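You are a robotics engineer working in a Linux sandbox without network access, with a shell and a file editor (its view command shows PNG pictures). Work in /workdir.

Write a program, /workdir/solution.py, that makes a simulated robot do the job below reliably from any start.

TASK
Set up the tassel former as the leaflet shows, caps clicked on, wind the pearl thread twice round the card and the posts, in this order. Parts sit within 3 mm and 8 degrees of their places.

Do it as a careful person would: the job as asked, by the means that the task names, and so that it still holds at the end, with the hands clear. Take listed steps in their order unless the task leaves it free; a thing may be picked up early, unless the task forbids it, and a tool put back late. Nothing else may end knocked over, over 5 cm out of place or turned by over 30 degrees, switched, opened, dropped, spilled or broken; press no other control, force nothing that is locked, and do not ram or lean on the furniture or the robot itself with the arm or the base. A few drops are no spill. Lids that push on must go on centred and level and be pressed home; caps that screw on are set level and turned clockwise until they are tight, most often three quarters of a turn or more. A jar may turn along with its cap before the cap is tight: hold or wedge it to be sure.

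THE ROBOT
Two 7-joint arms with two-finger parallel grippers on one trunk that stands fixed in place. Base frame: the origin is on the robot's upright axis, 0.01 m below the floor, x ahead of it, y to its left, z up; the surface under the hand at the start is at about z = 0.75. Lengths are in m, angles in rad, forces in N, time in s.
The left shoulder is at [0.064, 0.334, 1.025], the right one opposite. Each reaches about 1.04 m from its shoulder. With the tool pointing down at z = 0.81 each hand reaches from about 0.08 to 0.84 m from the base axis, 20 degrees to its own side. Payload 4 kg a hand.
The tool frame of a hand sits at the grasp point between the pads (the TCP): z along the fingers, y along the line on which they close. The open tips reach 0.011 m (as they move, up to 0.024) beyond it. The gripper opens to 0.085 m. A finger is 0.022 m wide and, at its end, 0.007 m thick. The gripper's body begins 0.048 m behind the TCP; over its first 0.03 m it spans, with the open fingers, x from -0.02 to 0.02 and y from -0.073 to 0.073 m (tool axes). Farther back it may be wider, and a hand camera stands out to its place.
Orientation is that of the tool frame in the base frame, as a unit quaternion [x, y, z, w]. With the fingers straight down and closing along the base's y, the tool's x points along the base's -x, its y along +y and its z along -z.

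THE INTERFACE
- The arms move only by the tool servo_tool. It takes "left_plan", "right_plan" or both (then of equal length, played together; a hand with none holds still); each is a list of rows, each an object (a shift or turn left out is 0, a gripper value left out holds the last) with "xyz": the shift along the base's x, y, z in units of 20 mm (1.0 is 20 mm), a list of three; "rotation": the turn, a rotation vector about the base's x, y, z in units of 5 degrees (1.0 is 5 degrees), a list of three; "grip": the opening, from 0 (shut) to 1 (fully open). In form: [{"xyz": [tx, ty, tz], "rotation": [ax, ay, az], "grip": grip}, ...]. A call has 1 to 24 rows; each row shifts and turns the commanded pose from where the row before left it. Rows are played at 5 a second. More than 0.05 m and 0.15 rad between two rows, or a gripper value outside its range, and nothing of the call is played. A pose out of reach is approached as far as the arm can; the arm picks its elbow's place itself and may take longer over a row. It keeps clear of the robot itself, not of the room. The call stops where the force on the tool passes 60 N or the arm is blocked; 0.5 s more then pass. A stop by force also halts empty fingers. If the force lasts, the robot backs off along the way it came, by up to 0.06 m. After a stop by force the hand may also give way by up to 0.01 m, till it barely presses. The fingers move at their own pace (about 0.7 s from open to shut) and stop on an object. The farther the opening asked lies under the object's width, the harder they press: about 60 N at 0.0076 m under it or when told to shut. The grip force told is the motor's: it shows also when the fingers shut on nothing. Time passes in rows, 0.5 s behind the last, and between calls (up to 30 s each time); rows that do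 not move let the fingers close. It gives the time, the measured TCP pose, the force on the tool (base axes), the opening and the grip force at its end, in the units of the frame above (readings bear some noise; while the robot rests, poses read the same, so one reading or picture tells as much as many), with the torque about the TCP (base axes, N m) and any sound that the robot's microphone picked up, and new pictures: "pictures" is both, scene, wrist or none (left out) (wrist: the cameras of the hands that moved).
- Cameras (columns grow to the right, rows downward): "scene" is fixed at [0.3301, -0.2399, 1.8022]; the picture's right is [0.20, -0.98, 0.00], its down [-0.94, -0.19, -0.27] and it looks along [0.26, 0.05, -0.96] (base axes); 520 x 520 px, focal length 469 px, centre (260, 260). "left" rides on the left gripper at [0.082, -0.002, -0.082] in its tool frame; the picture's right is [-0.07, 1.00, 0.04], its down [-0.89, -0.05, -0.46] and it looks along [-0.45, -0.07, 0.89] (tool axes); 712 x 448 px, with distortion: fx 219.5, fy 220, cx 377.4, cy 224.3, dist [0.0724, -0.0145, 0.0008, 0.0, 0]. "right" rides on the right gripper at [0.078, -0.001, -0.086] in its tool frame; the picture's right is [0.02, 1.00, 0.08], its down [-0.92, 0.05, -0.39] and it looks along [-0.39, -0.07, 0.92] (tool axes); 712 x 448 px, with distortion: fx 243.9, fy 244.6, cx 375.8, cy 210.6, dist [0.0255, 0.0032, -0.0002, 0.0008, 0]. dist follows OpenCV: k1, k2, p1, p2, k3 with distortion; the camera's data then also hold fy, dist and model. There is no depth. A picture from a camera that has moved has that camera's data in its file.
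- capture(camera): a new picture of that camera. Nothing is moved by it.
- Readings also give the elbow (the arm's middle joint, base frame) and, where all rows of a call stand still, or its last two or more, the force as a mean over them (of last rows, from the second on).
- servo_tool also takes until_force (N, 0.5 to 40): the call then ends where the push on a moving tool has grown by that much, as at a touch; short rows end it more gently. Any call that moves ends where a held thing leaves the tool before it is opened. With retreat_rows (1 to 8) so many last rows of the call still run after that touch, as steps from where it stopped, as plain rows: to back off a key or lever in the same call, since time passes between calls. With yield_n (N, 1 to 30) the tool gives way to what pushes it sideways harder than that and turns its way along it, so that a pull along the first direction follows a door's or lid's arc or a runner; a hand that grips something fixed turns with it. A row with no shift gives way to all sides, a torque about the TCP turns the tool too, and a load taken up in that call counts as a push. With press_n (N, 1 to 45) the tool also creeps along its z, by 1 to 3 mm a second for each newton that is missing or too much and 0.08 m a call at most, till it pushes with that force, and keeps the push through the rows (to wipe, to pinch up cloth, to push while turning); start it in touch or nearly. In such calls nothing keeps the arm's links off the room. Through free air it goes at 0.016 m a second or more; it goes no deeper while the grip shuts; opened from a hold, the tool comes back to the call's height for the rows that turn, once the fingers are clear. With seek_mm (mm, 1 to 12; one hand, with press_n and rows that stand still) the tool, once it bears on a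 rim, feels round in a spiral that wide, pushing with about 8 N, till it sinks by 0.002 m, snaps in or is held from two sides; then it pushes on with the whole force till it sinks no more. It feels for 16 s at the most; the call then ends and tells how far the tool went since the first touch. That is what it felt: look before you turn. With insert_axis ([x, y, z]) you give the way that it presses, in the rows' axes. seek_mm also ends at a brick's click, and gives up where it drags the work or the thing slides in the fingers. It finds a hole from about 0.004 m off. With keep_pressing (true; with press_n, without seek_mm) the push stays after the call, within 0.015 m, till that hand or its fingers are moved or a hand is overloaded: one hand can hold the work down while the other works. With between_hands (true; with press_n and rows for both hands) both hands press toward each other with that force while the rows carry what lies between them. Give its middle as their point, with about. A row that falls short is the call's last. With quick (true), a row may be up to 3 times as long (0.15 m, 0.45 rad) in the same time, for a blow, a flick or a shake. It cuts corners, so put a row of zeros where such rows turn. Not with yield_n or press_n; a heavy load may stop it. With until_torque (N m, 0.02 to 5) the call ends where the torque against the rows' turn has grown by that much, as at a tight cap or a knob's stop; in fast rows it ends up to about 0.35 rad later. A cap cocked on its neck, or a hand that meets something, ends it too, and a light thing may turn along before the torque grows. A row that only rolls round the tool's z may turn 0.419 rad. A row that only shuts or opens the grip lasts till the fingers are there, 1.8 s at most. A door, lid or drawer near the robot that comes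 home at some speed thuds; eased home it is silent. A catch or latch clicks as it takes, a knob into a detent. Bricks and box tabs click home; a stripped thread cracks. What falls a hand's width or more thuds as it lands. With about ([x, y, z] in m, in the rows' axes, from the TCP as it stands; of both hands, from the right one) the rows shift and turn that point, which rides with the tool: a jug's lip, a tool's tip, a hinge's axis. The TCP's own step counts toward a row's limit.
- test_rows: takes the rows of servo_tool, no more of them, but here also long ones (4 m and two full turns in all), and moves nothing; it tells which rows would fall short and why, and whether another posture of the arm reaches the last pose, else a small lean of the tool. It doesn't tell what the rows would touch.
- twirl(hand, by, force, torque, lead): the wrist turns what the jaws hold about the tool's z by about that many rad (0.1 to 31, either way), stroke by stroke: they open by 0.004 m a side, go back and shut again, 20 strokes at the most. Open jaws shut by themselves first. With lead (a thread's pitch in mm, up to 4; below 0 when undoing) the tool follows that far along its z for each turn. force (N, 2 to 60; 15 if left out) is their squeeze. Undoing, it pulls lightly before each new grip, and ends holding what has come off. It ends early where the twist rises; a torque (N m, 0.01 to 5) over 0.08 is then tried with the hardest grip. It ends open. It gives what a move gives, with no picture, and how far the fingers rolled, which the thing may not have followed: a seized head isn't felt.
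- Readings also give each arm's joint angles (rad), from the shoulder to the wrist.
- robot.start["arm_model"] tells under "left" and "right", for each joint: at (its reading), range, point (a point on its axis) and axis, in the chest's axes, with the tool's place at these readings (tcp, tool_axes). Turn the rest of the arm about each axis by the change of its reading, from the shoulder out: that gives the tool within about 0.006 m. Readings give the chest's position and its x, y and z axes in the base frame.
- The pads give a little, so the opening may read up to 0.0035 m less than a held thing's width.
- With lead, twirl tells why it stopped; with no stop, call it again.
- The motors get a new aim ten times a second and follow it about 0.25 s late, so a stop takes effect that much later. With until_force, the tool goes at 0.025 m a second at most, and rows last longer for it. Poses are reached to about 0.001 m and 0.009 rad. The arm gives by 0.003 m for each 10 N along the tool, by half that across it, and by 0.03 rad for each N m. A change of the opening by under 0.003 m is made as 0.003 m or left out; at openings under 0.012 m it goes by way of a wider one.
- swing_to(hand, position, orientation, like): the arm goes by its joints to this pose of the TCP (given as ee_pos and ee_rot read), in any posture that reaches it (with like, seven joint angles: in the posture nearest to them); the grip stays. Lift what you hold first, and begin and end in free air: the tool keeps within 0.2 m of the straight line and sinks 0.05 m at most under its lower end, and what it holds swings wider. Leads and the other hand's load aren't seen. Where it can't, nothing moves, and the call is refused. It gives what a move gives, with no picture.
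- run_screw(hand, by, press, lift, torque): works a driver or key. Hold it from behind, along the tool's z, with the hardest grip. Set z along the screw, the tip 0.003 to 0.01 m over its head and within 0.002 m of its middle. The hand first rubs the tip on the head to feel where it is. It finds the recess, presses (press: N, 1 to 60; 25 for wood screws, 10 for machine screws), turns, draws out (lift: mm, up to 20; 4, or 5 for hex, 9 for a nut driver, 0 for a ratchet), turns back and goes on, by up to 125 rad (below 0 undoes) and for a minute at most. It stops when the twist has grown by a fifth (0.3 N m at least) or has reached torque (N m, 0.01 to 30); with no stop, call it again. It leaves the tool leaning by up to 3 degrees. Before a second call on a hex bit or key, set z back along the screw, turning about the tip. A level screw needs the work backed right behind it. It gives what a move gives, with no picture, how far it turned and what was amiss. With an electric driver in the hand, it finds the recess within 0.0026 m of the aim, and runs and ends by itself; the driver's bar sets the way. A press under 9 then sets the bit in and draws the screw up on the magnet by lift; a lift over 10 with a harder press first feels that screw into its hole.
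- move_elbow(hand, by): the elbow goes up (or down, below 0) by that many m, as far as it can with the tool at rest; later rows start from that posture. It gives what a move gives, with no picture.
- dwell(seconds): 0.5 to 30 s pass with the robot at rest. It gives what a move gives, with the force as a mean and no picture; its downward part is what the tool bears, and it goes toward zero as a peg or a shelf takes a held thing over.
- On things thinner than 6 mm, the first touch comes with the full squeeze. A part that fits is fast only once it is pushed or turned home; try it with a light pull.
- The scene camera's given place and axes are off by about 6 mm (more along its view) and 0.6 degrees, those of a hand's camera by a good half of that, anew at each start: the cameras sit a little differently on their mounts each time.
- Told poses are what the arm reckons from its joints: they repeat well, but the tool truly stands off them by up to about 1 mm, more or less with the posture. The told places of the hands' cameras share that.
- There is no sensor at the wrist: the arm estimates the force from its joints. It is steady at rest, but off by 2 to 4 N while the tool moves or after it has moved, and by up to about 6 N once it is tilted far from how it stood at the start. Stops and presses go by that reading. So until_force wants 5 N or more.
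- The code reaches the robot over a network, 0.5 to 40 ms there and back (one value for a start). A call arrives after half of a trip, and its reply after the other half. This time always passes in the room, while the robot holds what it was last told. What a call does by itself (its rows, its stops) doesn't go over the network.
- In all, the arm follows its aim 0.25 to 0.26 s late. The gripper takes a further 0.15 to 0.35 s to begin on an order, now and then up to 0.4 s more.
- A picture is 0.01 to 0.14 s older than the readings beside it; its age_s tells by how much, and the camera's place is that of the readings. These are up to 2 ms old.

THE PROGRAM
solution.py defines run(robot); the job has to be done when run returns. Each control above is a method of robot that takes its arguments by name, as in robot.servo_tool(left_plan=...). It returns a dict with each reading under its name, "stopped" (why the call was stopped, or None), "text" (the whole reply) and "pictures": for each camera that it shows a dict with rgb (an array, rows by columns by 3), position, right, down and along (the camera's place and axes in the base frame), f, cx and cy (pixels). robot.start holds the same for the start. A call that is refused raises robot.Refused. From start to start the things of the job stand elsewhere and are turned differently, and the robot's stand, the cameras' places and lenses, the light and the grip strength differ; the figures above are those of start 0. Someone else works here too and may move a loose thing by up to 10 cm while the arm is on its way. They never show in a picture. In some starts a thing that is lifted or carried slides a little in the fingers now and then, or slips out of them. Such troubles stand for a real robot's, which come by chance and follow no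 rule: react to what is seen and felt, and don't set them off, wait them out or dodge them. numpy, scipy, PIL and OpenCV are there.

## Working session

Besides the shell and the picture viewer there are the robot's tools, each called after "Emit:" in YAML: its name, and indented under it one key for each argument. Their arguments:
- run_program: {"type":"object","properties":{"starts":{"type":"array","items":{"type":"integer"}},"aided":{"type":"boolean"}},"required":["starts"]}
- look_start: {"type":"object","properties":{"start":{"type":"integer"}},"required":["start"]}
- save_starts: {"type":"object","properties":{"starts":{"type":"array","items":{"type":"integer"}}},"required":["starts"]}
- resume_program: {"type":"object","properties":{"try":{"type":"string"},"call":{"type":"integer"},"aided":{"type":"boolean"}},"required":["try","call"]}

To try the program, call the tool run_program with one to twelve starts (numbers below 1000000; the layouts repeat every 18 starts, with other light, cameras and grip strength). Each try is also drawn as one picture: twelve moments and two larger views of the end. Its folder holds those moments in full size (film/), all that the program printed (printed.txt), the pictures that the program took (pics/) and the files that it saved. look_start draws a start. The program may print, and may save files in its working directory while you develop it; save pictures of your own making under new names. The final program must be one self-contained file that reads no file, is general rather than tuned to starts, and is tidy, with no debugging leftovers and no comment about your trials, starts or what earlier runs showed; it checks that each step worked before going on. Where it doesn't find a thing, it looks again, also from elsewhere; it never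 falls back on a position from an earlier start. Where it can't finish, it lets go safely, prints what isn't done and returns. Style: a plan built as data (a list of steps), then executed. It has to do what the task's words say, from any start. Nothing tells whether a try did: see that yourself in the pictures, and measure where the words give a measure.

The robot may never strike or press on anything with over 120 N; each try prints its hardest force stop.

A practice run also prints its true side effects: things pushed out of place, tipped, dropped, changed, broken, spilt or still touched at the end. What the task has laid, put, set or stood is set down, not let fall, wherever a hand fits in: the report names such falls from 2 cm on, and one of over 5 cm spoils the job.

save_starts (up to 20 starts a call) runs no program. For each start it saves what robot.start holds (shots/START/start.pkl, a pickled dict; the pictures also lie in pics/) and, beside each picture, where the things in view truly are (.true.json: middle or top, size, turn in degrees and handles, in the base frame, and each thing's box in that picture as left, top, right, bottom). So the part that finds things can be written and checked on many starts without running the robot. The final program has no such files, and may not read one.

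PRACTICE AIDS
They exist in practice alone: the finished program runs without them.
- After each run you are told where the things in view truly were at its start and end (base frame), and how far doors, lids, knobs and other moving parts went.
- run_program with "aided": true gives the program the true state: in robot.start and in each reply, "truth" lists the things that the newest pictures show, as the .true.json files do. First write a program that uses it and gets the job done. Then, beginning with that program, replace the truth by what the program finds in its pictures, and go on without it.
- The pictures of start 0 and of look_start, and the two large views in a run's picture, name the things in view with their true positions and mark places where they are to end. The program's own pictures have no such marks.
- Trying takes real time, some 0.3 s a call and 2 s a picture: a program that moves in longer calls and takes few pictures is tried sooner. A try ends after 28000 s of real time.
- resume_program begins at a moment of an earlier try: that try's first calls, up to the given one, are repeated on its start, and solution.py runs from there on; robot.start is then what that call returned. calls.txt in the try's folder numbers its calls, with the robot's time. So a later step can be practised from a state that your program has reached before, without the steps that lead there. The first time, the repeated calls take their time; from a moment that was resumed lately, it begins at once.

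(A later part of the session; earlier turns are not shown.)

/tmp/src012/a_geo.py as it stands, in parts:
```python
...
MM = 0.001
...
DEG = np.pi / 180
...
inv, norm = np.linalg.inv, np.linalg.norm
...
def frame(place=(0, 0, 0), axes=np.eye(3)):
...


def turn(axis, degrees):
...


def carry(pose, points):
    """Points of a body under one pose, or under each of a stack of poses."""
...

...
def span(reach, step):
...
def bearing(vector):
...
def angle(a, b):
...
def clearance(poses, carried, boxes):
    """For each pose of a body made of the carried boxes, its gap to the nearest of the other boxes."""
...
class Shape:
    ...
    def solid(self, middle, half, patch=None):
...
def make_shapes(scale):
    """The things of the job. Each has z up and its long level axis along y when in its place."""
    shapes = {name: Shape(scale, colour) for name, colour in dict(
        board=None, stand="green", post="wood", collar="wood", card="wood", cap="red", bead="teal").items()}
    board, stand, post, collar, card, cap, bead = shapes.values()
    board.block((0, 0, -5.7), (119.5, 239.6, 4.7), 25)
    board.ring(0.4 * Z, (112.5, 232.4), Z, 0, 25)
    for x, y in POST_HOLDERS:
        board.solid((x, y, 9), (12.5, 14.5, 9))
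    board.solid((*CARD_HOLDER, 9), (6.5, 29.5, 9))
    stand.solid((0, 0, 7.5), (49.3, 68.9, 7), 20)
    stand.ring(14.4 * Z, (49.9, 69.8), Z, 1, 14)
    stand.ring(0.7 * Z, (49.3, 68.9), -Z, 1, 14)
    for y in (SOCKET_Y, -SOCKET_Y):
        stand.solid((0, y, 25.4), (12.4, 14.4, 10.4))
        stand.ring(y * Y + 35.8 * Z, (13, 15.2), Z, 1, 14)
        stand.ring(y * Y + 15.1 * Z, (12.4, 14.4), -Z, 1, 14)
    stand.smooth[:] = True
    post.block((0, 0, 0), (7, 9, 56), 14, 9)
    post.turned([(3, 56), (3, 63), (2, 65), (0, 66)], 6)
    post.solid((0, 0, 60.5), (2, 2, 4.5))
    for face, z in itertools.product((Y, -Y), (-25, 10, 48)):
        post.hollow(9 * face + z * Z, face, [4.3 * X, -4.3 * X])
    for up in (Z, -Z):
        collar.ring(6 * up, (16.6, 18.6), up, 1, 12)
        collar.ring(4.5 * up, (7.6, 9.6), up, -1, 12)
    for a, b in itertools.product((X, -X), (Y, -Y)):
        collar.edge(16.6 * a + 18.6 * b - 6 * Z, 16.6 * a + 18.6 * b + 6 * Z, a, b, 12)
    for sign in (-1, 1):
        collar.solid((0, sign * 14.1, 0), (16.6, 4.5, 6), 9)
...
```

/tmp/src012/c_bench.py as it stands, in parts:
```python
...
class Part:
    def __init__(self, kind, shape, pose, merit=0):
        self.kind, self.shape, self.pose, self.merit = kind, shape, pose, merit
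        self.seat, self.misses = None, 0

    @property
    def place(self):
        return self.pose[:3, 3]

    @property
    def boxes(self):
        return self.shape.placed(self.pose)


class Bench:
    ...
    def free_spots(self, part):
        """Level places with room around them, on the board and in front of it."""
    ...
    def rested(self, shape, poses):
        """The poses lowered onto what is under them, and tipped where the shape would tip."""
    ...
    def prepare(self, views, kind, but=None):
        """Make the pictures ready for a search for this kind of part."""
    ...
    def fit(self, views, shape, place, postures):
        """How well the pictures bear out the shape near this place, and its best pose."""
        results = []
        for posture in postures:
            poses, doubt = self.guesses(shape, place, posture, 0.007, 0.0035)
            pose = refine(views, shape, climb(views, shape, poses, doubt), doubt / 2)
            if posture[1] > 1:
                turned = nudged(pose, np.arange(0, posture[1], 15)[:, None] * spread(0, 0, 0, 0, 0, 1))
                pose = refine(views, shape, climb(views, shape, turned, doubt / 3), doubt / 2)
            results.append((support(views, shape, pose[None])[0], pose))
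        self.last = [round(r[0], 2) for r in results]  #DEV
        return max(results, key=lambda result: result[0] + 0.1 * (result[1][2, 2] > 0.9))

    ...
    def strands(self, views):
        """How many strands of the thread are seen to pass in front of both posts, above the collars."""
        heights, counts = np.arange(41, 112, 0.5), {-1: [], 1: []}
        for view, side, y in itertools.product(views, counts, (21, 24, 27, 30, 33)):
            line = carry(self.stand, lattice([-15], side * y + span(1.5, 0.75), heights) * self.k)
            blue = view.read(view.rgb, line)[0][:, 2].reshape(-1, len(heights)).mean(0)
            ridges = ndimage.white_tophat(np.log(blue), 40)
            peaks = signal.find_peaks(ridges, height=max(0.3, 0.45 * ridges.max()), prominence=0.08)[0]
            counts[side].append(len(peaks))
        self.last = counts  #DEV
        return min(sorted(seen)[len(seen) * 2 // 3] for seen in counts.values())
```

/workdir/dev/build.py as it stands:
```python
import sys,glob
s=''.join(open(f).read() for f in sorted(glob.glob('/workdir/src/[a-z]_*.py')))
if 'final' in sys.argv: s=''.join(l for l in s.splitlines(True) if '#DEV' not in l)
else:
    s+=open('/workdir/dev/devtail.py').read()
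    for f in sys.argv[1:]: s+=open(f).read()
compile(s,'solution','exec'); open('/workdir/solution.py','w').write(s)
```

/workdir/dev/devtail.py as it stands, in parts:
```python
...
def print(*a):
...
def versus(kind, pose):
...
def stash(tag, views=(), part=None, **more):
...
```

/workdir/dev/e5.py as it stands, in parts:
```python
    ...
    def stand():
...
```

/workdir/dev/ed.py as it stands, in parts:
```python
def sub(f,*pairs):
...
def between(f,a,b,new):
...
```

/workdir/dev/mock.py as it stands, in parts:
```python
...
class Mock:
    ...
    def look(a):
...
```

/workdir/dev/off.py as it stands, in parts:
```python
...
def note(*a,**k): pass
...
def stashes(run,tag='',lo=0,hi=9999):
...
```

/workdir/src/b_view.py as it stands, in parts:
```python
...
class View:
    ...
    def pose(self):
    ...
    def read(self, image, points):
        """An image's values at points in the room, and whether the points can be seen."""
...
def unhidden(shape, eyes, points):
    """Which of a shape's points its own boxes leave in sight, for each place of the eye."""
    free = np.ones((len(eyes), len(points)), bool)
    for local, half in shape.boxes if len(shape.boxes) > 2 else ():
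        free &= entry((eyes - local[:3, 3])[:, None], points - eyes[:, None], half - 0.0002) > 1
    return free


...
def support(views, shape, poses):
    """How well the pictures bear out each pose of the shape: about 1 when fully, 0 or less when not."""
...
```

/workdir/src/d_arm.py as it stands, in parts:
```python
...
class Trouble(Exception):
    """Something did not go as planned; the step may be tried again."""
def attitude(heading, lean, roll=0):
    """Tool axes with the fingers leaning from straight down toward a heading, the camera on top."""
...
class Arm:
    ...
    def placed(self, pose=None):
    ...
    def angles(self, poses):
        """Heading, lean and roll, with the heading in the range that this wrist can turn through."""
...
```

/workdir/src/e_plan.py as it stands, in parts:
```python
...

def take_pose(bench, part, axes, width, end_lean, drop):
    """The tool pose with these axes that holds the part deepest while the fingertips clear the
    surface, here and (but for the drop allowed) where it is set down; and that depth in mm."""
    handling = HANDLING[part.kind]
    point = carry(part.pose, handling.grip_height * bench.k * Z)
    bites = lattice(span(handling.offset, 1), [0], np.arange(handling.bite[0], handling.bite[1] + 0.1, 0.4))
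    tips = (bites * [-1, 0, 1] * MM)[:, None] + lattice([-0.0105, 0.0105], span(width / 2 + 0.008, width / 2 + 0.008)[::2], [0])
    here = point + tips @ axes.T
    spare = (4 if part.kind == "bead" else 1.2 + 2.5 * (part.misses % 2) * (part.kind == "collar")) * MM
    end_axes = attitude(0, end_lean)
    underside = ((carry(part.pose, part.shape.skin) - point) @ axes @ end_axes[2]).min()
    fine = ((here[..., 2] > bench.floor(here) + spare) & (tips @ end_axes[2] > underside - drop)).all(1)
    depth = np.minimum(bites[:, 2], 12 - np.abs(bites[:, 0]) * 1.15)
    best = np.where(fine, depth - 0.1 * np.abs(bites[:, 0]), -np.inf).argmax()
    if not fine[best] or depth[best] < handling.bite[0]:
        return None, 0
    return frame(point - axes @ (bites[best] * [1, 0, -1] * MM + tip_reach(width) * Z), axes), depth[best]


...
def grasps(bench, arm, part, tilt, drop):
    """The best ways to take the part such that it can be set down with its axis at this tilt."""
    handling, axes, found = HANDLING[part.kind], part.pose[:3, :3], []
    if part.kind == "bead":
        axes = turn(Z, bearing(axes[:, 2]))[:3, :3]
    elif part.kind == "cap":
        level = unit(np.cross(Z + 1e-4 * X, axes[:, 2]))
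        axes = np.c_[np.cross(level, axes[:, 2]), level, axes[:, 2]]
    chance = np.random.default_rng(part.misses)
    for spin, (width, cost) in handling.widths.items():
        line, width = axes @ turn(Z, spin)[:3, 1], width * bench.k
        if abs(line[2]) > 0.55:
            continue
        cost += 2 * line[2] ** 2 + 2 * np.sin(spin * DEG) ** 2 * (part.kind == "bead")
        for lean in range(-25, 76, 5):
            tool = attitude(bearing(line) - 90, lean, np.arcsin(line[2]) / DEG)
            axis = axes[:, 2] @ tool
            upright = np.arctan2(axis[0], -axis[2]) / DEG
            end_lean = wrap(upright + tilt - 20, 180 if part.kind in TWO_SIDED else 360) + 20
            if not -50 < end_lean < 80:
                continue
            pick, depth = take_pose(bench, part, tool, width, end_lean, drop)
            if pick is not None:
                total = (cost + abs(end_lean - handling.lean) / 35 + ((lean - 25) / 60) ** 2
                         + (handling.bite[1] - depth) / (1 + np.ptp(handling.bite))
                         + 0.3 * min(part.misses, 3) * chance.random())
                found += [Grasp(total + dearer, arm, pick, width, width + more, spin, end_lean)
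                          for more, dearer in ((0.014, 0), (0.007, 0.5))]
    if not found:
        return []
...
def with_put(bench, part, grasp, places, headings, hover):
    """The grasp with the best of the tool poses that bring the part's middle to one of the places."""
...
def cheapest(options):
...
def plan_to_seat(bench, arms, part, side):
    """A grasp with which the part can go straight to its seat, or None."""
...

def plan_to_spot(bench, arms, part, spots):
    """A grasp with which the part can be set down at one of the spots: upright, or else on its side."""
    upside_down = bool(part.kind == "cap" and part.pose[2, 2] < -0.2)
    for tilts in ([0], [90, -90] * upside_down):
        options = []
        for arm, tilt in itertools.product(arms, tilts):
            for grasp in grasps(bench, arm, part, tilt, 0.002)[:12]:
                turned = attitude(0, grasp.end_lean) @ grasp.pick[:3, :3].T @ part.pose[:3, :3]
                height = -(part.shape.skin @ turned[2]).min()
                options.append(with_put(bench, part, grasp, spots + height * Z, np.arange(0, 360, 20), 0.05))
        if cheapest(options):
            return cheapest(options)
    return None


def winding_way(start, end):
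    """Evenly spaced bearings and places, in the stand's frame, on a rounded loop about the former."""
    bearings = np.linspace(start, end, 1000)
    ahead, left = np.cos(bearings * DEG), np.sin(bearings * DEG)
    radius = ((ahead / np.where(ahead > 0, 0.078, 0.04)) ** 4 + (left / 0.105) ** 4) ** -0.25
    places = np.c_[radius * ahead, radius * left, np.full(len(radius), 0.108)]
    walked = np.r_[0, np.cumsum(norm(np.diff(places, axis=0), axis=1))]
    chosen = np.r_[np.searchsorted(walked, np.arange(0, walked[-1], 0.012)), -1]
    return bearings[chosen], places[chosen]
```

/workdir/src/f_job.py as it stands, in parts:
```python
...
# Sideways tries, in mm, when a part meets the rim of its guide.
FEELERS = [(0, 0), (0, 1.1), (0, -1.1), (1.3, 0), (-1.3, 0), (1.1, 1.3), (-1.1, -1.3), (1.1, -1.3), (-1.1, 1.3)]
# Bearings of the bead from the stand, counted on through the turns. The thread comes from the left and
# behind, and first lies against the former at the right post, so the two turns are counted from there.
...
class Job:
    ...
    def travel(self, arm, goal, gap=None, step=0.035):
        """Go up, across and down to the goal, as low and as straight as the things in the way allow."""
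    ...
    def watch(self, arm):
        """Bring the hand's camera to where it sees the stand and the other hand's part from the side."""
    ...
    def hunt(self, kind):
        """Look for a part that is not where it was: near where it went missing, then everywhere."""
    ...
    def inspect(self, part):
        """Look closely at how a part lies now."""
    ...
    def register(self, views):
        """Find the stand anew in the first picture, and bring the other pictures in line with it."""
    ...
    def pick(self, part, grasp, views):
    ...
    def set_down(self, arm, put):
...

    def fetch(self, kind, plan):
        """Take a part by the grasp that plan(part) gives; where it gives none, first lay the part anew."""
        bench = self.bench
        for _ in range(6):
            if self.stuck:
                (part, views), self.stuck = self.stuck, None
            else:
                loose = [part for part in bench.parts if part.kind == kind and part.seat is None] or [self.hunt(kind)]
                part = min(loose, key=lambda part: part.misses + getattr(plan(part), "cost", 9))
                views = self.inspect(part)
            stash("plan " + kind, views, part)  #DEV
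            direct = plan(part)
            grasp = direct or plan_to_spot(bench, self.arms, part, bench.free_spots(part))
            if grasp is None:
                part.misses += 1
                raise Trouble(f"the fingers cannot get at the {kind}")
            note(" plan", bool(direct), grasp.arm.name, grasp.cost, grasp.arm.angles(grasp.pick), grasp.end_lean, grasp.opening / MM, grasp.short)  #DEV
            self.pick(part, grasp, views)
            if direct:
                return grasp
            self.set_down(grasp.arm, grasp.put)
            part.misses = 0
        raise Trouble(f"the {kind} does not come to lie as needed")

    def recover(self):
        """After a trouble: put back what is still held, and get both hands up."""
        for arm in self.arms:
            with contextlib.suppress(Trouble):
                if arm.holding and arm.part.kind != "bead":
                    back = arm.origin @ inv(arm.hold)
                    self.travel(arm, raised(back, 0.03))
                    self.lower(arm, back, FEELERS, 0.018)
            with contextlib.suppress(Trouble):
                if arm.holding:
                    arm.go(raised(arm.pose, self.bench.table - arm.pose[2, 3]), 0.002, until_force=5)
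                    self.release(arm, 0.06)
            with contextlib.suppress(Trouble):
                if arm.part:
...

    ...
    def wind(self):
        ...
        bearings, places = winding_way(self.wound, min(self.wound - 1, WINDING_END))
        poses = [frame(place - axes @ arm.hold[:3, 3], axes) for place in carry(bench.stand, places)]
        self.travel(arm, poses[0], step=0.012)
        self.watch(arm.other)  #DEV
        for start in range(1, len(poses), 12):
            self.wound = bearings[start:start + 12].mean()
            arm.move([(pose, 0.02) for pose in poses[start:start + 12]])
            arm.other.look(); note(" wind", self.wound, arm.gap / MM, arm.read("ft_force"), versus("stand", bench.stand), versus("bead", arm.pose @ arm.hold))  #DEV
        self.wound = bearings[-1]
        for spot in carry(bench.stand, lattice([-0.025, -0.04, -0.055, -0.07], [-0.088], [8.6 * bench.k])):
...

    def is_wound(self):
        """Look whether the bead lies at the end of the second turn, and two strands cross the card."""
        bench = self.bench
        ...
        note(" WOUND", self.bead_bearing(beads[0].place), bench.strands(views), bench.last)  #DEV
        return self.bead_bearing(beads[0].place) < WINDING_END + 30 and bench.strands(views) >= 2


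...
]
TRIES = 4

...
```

View /workdir/v/a.png

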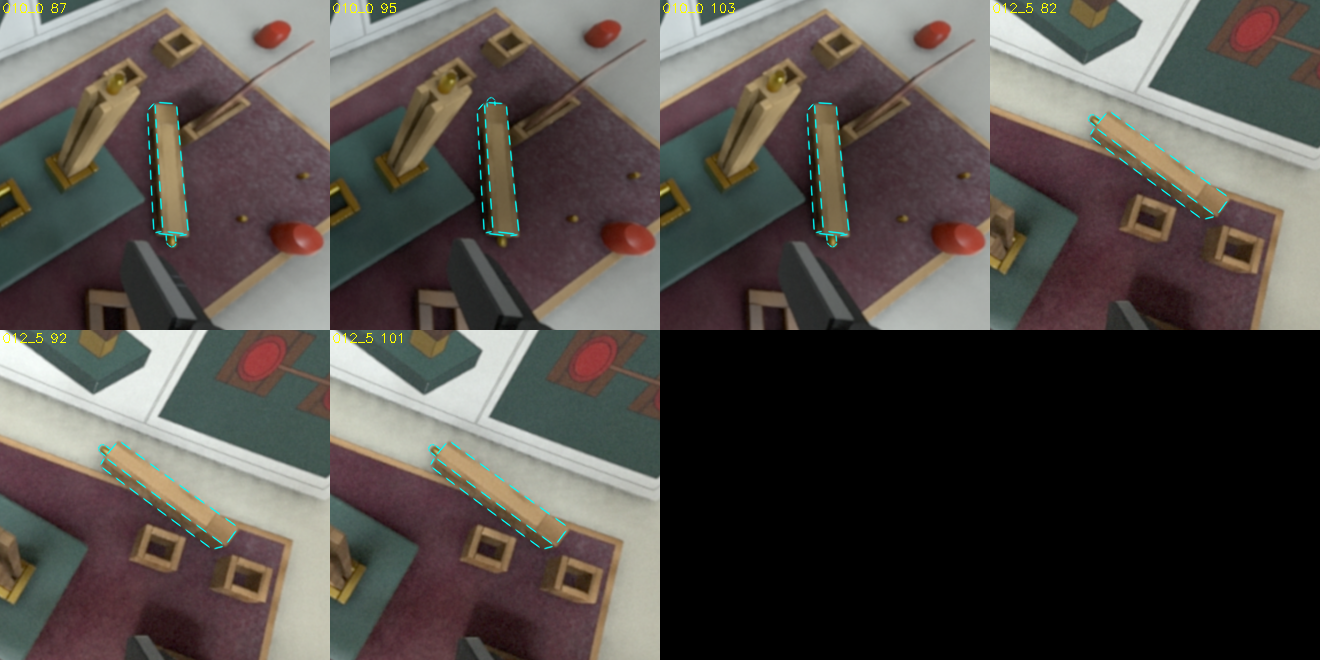

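```bash
cd /workdir/dev && cat > t25.py <<'EOF'
from off import *
for run in ('012_5','012_4'):
  for s,job,V,part in stashes(run,'plan post'):
    b=job.bench
    for spot in ((-175,0),(-215,-120)):
      out=[]
      for be in range(0,360,30):
        part.pose=b.rested(part.shape,(b.board@frame(np.array([*spot,0])*b.k)@turn(Z,be)@turn(Y,90))[None])[0]
        t=time.time(); g=plan_to_seat(b,job.arms,part,1); h=plan_to_spot(b,job.arms,part,b.free_spots(part))
        f=lambda g:'-' if not g else '%.1f%s %d/%d>%d'%(g.cost,g.arm.name[0],*g.arm.angles(g.pick)[:2],g.end_lean)
        out.append(f'{be}: {f(g)} ; {f(h)}')
      print(run,part.place,' | '.join(out),round(time.time()-t,2))
    break
EOF
python3 t25.py
```

```text
012_5 [ 0.49 -0.17  0.75] 0: 2.3r -6/-19>66 ; 2.4r -6/-14>71 | 30: 2.5r 23/-20>67 ; 2.6r 23/-10>77 | 60: 2.8r 53/-24>65 ; 2.8r 53/-15>75 | 90: 2.8r 83/-24>65 ; 2.9r 83/-19>70 | 120: 2.9r 113/-25>65 ; 3.1r 113/-20>70 | 150: 3.2r 143/-24>65 ; 3.3r 143/-20>70 | 180: 4.0r 173/-25>68 ; 3.5l -6/45>-48 | 210: 3.7l -156/-25>65 ; 3.4l -156/-25>65 | 240: 3.8l -126/-14>75 ; 3.4l -126/-14>75 | 270: 4.2r 83/45>-44 ; 3.8r 83/49>-40 | 300: 3.0r -66/-25>65 ; 3.2r -66/-20>70 | 330: 2.6r -36/-25>62 ; 2.7r -36/-10>77 0.36
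012_5 [ 0.44 -0.28  0.75] 0: 2.8r -6/-24>65 ; 2.8r -6/-20>70 | 30: 2.7r 23/-25>65 ; 2.8r 23/-20>70 | 60: 2.7r 53/-24>65 ; 2.8r 53/-20>70 | 90: 2.8r 83/-24>65 ; 2.9r 83/-19>70 | 120: 3.1r 113/-25>65 ; 3.1r 113/-20>70 | 150: 4.0r 143/-20>70 ; 3.4l -36/45>-44 | 180: 4.1l -186/-25>65 ; 3.7l -186/-25>65 | 210: 4.3l -156/-25>65 ; 3.9l -156/-25>65 | 240: 5.2r 53/40>-49 ; 4.8r 53/40>-49 | 270: 4.1r 83/45>-44 ; 3.6r 83/45>-44 | 300: 3.1r -66/-25>65 ; 3.2r -66/-20>70 | 330: 2.9r -36/-25>65 ; 3.0r -36/-20>70 0.24
012_4 [ 0.53 -0.11  0.75] 0: - ; - | 30: 3.1l 34/-20>67 ; 2.7l 34/-20>67 | 60: 3.4r 64/-25>65 ; 3.0r 64/-14>75 | 90: 3.4r 94/-25>65 ; 3.1r 94/-19>70 | 120: 3.5r 124/-24>65 ; 3.3r 124/-20>70 | 150: 3.8r 154/-24>65 ; 3.4l -25/50>-39 | 180: 4.1l -175/-25>68 ; 3.4l 4/54>-38 | 210: 3.7l -145/-20>70 ; 3.3l -145/-24>65 | 240: 3.6l -115/-15>75 ; 3.2l -115/-15>75 | 270: - ; - | 300: - ; - | 330: - ; - 0.06
012_4 [ 0.5  -0.23  0.75] 0: 3.3r 4/-25>65 ; 3.0r 4/-19>70 | 30: 3.3r 34/-24>65 ; 3.0r 34/-20>70 | 60: 3.3r 64/-25>65 ; 3.0l 64/-25>65 | 90: 3.4r 94/-25>65 ; 3.2r 94/-25>65 | 120: 3.6r 124/-24>65 ; 3.3r 124/-24>65 | 150: 4.2l -25/55>-35 ; 3.3l -25/55>-35 | 180: 4.1l -175/-19>70 ; 3.5l 4/45>-45 | 210: 4.2l -145/-15>75 ; 3.7l -145/-15>75 | 240: 5.0r 64/45>-45 ; 4.1r 64/45>-45 | 270: 3.8r -85/-24>65 ; 3.5r -85/-24>65 | 300: 3.5r -55/-25>65 ; 3.3r -55/-25>65 | 330: 3.4r -25/-25>65 ; 3.1r -25/-25>65 0.46
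```

```bash
cd /workdir/dev && python3 - <<'EOF'
from ed import *
sub('e_plan.py',
'def take_pose(bench, part, axes, width, end_lean, drop):','def take_pose(bench, part, point, axes, width, end_lean, drop):',
'''    point = carry(part.pose, handling.grip_height * bench.k * Z)
''','',
'that holds the part deepest while','that holds the point deepest while',
'''    for spin, (width, cost) in handling.widths.items():
        line, width = axes @ turn(Z, spin)[:3, 1], width * bench.k
''','''    lowered = range(0, 90, 20) if part.kind == "post" and not part.upright else [0]
    for (spin, (width, cost)), lower in itertools.product(handling.widths.items(), lowered):
        line, width = axes @ turn(Z, spin)[:3, 1], width * bench.k
        point = carry(part.pose, (handling.grip_height - lower) * bench.k * Z)
''',
'cost += 2 * line[2] ** 2 +','cost += lower / 60 + 2 * line[2] ** 2 +',
'take_pose(bench, part, tool, width','take_pose(bench, part, point, tool, width')
between('e_plan.py','def plan_to_spot(','def winding_way','''def plan_to_spot(bench, arms, part):
    """A grasp with which the part can be set down at a free spot: upright, or else on its side."""
    if part.kind == "card":
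        return None
    spots, may_lie = bench.free_spots(part), part.pose[2, 2] < {"cap": -0.2, "post": 0.9}.get(part.kind, -2)
    for tilts in ([0], [90, -90] if may_lie else []):
        options = []
        for arm, tilt in itertools.product(arms, tilts):
            for grasp in grasps(bench, arm, part, tilt, 0.002)[:12]:
                turned = attitude(0, grasp.end_lean) @ grasp.pick[:3, :3].T @ part.pose[:3, :3]
                height, headings = -(part.shape.skin @ turned[2]).min(), np.arange(0, 360, 20)
                if tilt and part.kind == "post":
                    headings = 80 - bearing(turned[:, 2]) + span(40, 20)
                options.append(with_put(bench, part, grasp, spots + height * Z, headings, 0.05))
        if cheapest(options):
            return cheapest(options)
    return None


''')
sub('c_bench.py','''    @property
    def boxes(self):
        return self.shape.placed(self.pose)
''','''    @property
    def upright(self):
        return self.pose[2, 2] > 0.9

    @property
    def boxes(self):
        return self.shape.placed(self.pose)
''')
sub('f_job.py','plan_to_spot(bench, self.arms, part, bench.free_spots(part))','plan_to_spot(bench, self.arms, part)')
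EOF
sed -i 's/,b.free_spots(part))/)/' t18.py t25.py; python3 t18.py post 010_0 012_5
cat > t26.py <<'EOF'
# Monte Carlo: fallen posts near the holders
from off import *
rng=np.random.default_rng(1)
for run in sys.argv[1:]:
  for s,job,V,part in list(stashes(run,'plan post'))[:2]:
    b=job.bench; c=[0,0,0,0]; home=part.place.copy(); bad=[]
    while sum(c)<14:
        p=home+(b.stand[:3,3]-home)*rng.random()**2; be=rng.uniform(0,360); p=p+np.r_[np.cos(be*DEG),np.sin(be*DEG),0]*rng.uniform(0,.08)+np.r_[rng.normal(size=2)*.015,0]
        part.pose=b.rested(part.shape,(frame(p)@turn(Z,be)@turn(Y,90)@turn(Z,90*(rng.random()<.3)))[None])[0]
        if clearance(part.pose[None],part.shape.boxes,[x for q in b.parts if q is not part for x in q.boxes]+b.leaflet)[0]<0: continue
        g=plan_to_seat(b,job.arms,part,1); k=0
        if not g:
            g=plan_to_spot(b,job.arms,part); k=3 if not g else 1 if (g.put@inv(g.pick)@part.pose)[2,2]>.9 else 2
        c[k]+=1
        if k==3: bad.append(np.r_[carry(inv(b.board),part.place)/b.k,be,angle(part.pose[:3,2],Z)].astype(int).tolist())
    print(run,c,bad,flush=True)
EOF
python3 t26.py 012_0 012_4 & python3 t26.py 012_5 012_7; wait
```

```text
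010_0 87 [ 0.59 -0.35  0.77] tilt 90 to 145 [-33.54 -98.83   7.71] [-1.   -0.01  0.  ] [ 0.68  0.66  0.3   0.06 89.94 90.  ]
 seat (np.float64(5.421389900040882), 'left', array([-34.94,  50.  ,   0.32]), np.float64(-39.94438167535951))
010_0 95 [ 0.59 -0.35  0.76] tilt 90 to -35 [-33.79 -98.72   7.  ] [-1.   -0.01 -0.  ] [ 7.47 -4.16 -0.44  0.07 90.27 90.  ]
 seat None
 spot (np.float64(4.252969588761621), 'right', array([-34.93, -20.  ,  -0.66]), np.float64(70.27471006654926), array([100.  ,  70.27,   0.  ])) [6, 0]
010_0 103 [ 0.59 -0.35  0.76] tilt 90 to 145 [-33.56 -98.97   7.32] [-1. -0.  0.] [ 0.66  0.53 -0.07  0.09 89.77 90.  ]
 seat (np.float64(5.710667431628242), 'left', array([-34.91,  50.  ,   0.26]), np.float64(-39.76794042261366))
012_5 82 [ 0.76 -0.33  0.76] tilt 90 to 65 [117.53 -99.39   7.24] [-1.   -0.01  0.  ] [ 1.23  1.42 -0.48  0.11 89.99 90.  ]
 seat None
 spot (np.float64(1.2552941192157479), 'right', array([65.11, 30.  , -0.52]), np.float64(29.990587984391937), array([40.  , 29.99,  0.  ])) [4, 0]
012_5 92 [ 0.76 -0.33  0.76] tilt 90 to 65 [117.27 -99.73   6.81] [-1.   -0.01  0.  ] [ 1.03  1.28 -0.91  0.1  89.88 90.  ]
 seat None
 spot (np.float64(1.4238294904653848), 'right', array([65.1 , 30.  , -0.68]), np.float64(29.881488027878106), array([40.  , 29.88,  0.  ])) [4, 0]
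012_5 101 [ 0.76 -0.33  0.76] tilt 90 to 65 [117.64 -99.02   6.59] [-1.   -0.02  0.  ] [ 1.32  1.77 -1.13  0.11 90.   90.  ]
 seat (np.float64(6.448895447378971), 'right', array([ 65.11, -10.  ,  -1.25]), np.float64(79.99876155815349))
012_0 [5, 1, 8, 0] []
012_5 [3, 1, 9, 1] [[81, -116, 22, 283, 83]]
012_0 [5, 3, 6, 0] []
012_5 [4, 3, 4, 3] [[32, -116, 15, 111, 81], [27, -187, 13, 281, 94], [65, -75, 8, 57, 89]]
012_4 [3, 0, 8, 3] [[56, -56, 7, 23, 89], [69, 7, 25, 0, 110], [57, -48, 22, 107, 78]]
012_7 [1, 2, 6, 5] [[52, -90, 14, 23, 92], [101, -207, 13, 296, 100], [24, -64, 35, 239, 101], [102, -137, 15, 36, 109], [25, -135, 16, 151, 98]]
012_4 [3, 2, 8, 1] [[74, 10, 29, 48, 105]]
012_7 [3, 2, 8, 1] [[30, -85, 21, 47, 89]]
```

```bash
cd /workdir/dev && python3 - <<'EOF'
from ed import *
sub('b_view.py','for local, half in shape.boxes if len(shape.boxes) > 2 else ():','for local, half in shape.boxes if len(shape.boxes) > 1 else ():')
sub('a_geo.py','''        board=None, stand="green", post="wood", collar="wood", card="wood", cap="red", bead="teal").items()}
    board, stand, post, collar, card, cap, bead = shapes.values()
''','''        board=None, stand="green", post="wood", pin="wood", collar="wood", card="wood", cap="red", bead="teal").items()}
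    board, stand, post, pin, collar, card, cap, bead = shapes.values()
''','''    post.turned([(3, 56), (3, 63), (2, 65), (0, 66)], 6)
    post.solid((0, 0, 60.5), (2, 2, 4.5))
''','''    pin.solid((0, 0, 0), (7, 9, 56))
    for shape in (post, pin):
        shape.turned([(3, 56), (3, 60), (3, 63), (2, 65), (0, 66)], 6)
        shape.solid((0, 0, 60.5), (2, 2, 4.5))
''')
sub('c_bench.py','''            results.append((support(views, shape, pose[None])[0], pose))
''','''            if shape is self.shapes["post"] and pose[2, 2] < 0.9:
                either_way = np.array([pose, pose @ turn(X, 180)])
                pose = either_way[support(views, self.shapes["pin"], either_way).argmax()]
            results.append((support(views, shape, pose[None])[0], pose))
''')
EOF
cat > /tmp/t.py <<'EOF'
from off import *
for run in ('010_0','012_5'):
  for s,job,V,part in stashes(run,'plan post'):
    b=job.bench
    if part.upright: continue
    b.prepare(V,'post',part); E=np.array([part.pose,part.pose@turn(X,180)]); print(s['n'],support(V,b.shapes['post'],E),support(V,b.shapes['pin'],E))
EOF
python3 - < /tmp/t.py; grep -h -E "!!|plan|lay|WOUND|inspect bead|gap" <(sed -n '/== thread/,$p' ../runs/012_start0/log.txt; sed -n '/== thread/,$p' ../runs/012_start7/log.txt) | cut -c1-130 | head -30
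```

```text
87 [0.78 0.7 ] [ 0.86 -0.19]
95 [0.67 0.68] [-0.14  0.91]
103 [0.72 0.67] [ 0.88 -0.17]
82 [0.65 0.58] [ 0.79 -0.1 ]
92 [0.66 0.6 ] [ 0.77 -0.12]
101 [0.64 0.56] [ 0.62 -0.06]
#307 inspect bead [1.10] <0.2 0.4 -0.8 y-0 t89/0>
#307  plan True right 3.6 [18.7 65.0 0.00] 65.0 30.7 0
#310 !! thread wound twice round: the right arm did not get where it should
#316 inspect bead [1.10] <0.1 0.3 -1.0 y-0 t88/0>
#316  plan True right 2.6 [28.1 55.0 0.00] 55.0 30.7 0
#322  gap 17.6 16.7 [-0.40 -0.20 0.79]
#349  lay 1.95 [-0.05 -0.09 0.01] [42.2 55.0 0.00]
#360 inspect bead [1.17] <-0.0 0.8 -0.5 y0 t92/0>
#367  WOUND -845.8 2 {-1: [1, 1, 2, 2, 2, 1, 2, 2, 2, 2], 1: [2, 2, 2, 2, 2, 1, 2, 2, 2, 0]}
#368 !! The former is set up and the thread is wound twice round it.
#288 inspect bead [0.78] <-1.5 0.4 1.3 y-0 t88/0>
#288  plan True right 1.02 [26.5 35.0 0.00] 35.0 30.8 0
#289 !! thread wound twice round: there is no free way for the right hand
#293 inspect bead [0.78] <-1.6 1.2 1.7 y-0 t91/0>
#293  plan True right 1.68 [19.9 35.0 0.00] 35.0 30.8 0
#294 !! thread wound twice round: there is no free way for the right hand
#299 inspect bead [0.78] <-1.4 1.0 1.5 y0 t91/0>
#299  plan True right 1.95 [89.3 35.0 0.00] 35.0 30.8 0
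#305  gap 17.7 16.8 [-1.06 0.11 1.03]
#333  lay 0.98 [-0.05 -0.09 0.01] [44.8 35.0 0.00]
#342 inspect bead [1.16] <1.1 0.9 -0.5 y0 t92/0>
#348  WOUND -845.8 1 {-1: [0, 0, 0, 0, 1, 1, 1, 1, 2, 1], 1: [0, 0, 1, 1, 1, 0, 0, 1, 1, 1]}
#353 inspect bead [1.14] <1.0 1.1 -0.4 y0 t90/0>
#353  plan True right 1.02 [89.1 20.0 0.00] 20.0 30.8 0
#357  gap 18.0 16.8 [-0.53 0.16 -0.06]
#363  lay 0.94 [-0.04 -0.09 0.01] [-35.2 20.0 0.00]
#373 inspect bead [1.15] <0.5 0.4 -0.3 y0 t89/0>
#379  WOUND -833.8 1 {-1: [0, 0, 0, 1, 1, 1, 1, 1, 2, 2], 1: [0, 1, 1, 1, 1, 0, 0, 1, 1, 1]}
#380 !! Not done: thread wound twice round
```

```bash
cd /workdir/dev && python3 - <<'EOF'
from ed import *
between('e_plan.py','    spots, may_lie =','def winding_way','''    spots, options = bench.free_spots(part), []
    may_lie = part.pose[2, 2] < {"cap": -0.2, "post": 0.9}.get(part.kind, -2)
    for arm, tilt in itertools.product(arms, (0, 90, -90) if may_lie else (0,)):
        for grasp in grasps(bench, arm, part, tilt, 0.002)[:12]:
            turned = attitude(0, grasp.end_lean) @ grasp.pick[:3, :3].T @ part.pose[:3, :3]
            height, headings = -(part.shape.skin @ turned[2]).min(), np.arange(0, 360, 20)
            if tilt and part.kind == "post":
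                headings = 80 - bearing(turned[:, 2]) + span(40, 20)
            grasp = grasp._replace(cost=grasp.cost + (3.2 if tilt else 1.2))
            options.append(with_put(bench, part, grasp, spots + height * Z, headings, 0.05))
    return cheapest(options)


''')
between('f_job.py','    def fetch(self','    def recover','''    def fetch(self, kind, plan):
        """Take a part by the grasp that plan(part) gives; where that is awkward, first lay the part anew."""
        bench = self.bench
        for laid in range(6):
            if self.stuck:
                (part, views), self.stuck = self.stuck, None
            else:
                loose = [part for part in bench.parts if part.kind == kind and part.seat is None] or [self.hunt(kind)]
                part = min(loose, key=lambda part: part.misses + getattr(plan(part), "cost", 9))
                views = self.inspect(part)
            stash("plan " + kind, views, part)  #DEV
            grasp = direct = plan(part)
            if not direct or not (laid or part.upright):
                grasp = cheapest(filter(None, [direct, plan_to_spot(bench, self.arms, part)]))
            if grasp is None:
                part.misses += 1
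                raise Trouble(f"the fingers cannot get at the {kind}")
            note(" plan", grasp is direct, grasp.arm.name, grasp.cost, grasp.arm.angles(grasp.pick), grasp.end_lean, grasp.opening / MM, grasp.short)  #DEV
            self.pick(part, grasp, views)
            if grasp is direct:
                return grasp
            self.set_down(grasp.arm, grasp.put)
            part.misses = 0
        raise Trouble(f"the {kind} does not come to lie as needed")

''')
sub('f_job.py','''FEELERS = [(0, 0), (0, 1.1), (0, -1.1), (1.3, 0), (-1.3, 0), (1.1, 1.3), (-1.1, -1.3), (1.1, -1.3), (-1.1, 1.3)]
''','''FEELERS = [(0, 0), (0, 1.1), (0, -1.1), (1.3, 0), (-1.3, 0), (1.1, 1.3), (-1.1, -1.3), (1.1, -1.3), (-1.1, 1.3),
           (0, 2.3), (0, -2.3), (0, 3.5), (0, -3.5), (2.5, 0), (-2.5, 0)]
''','TRIES = 4','TRIES = 6',
'''        self.watch(arm.other)  #DEV
''','''        self.register([arm.look()])
        poses = [frame(place - axes @ arm.hold[:3, 3], axes) for place in carry(bench.stand, places)]
''','''        poses = [frame(place - axes @ arm.hold[:3, 3], axes) for place in carry(bench.stand, places)]
        self.travel(arm, poses[0], step=0.012)
''','''        self.travel(arm, frame(carry(bench.stand, places[0]) - axes @ arm.hold[:3, 3], axes), step=0.012)
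''','''            arm.other.look(); note(" wind", self.wound, arm.gap / MM, arm.read("ft_force"), versus("stand", bench.stand), versus("bead", arm.pose @ arm.hold))  #DEV
''','''            note(" wind", self.wound, arm.gap / MM, arm.read("ft_force"))  #DEV
''','and bench.strands(views) >= 2','and bench.strands(views) > 0',
'and two strands cross the card."""','and the thread crosses the card."""')
sub('c_bench.py','sorted(seen)[len(seen) * 2 // 3]','sorted(seen)[-2]')
EOF
(for s in 0 7 9 11; do V=1 python3 mock.py $s | cut -c1-120 | sed -n '/== thread/,$p'; done) & (for s in 1 5 10 12; do V=1 python3 mock.py $s | cut -c1-120 | sed -n '/== thread/,$p'; done) ; wait
```

```text
== thread wound twice round
 plan False left 5.0439468171151844 [15. 15.  0.] 15.0 30.6875 0
 plan True right 0.9453826573684423 [55. 15.  0.] 15.0 30.6875 0
== hands clear
The former is set up and the thread is wound twice round it.
0 calls 215 elbows 19 rows 2305 low elbow 0.99 near 0.15 [] dq [0.17 0.17 0.17] 18
== thread wound twice round
 plan False left 2.680596287153142 [ 0. 10.  0.] 10.0 31.1375 0
 plan True right 1.0909163901525618 [17.07 10.    0.  ] 10.0 31.1375 0
== hands clear
The former is set up and the thread is wound twice round it.
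1 calls 210 elbows 15 rows 2257 low elbow 0.96 near 0.14 [] dq [0.17 0.17 0.18] 19
== thread wound twice round
 plan False left 3.7918031983838105 [-45.  25.   0.] 25.0 31.7 0
 plan True right 1.4760742758603562 [-35.  20.   0.] 20.0 31.7 0
== hands clear
The former is set up and the thread is wound twice round it.
5 calls 194 elbows 10 rows 2079 low elbow 1.04 near 0.14 [] dq [0.19 0.19 0.21] 18
== thread wound twice round
 plan False left 2.7944722389256933 [0. 5. 0.] 5.0 30.837499999999995 0
 plan True right 1.2859540267106095 [ 7.31  5.   -0.  ] 5.0 30.837499999999995 0
== hands clear
The former is set up and the thread is wound twice round it.
7 calls 200 elbows 12 rows 2106 low elbow 0.99 near 0.12 [] dq [0.19 0.2  0.21] 20
== thread wound twice round
 plan True right 0.9340230373433416 [ 0. 15.  0.] 15.0 31.662499999999994 0
== hands clear
The former is set up and the thread is wound twice round it.
9 calls 210 elbows 21 rows 2229 low elbow 0.99 near 0.12 [] dq [0.18 0.2  0.21] 23
== thread wound twice round
 plan False left 2.6771864299230383 [ 0. 10.  0.] 10.0 31.55 0
 plan True right 1.1369852982434294 [-4.34 10.    0.  ] 10.0 31.55 0
== hands clear
The former is set up and the thread is wound twice round it.
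10 calls 212 elbows 17 rows 2220 low elbow 1.03 near 0.14 [] dq [0.16 0.16 0.17] 26
== thread wound twice round
 plan False left 3.7410093876113177 [-45.  25.   0.] 25.0 31.662499999999994 0
 plan True right 2.183801566199865 [-20.  25.   0.] 25.0 31.662499999999994 0
== hands clear
The former is set up and the thread is wound twice round it.
12 calls 193 elbows 10 rows 2029 low elbow 1.00 near 0.17 [] dq [0.18 0.18 0.18] 21
== thread wound twice round
 plan False left 3.9596576136904345 [-30.  20.   0.] 20.0 31.0625 0
 plan True right 1.5849467463673754 [70. 20.  0.] 20.0 31.0625 0
== hands clear
The former is set up and the thread is wound twice round it.
11 calls 196 elbows 11 rows 2025 low elbow 1.04 near 0.16 [] dq [0.17 0.18 0.18] 24
```

```bash
cd /workdir && python3 dev/build.py && du -sh runs && df -h /workdir | tail -1
```

```text
1.6G	runs
/dev/vda        252G  3.2G   79G   4% /
```

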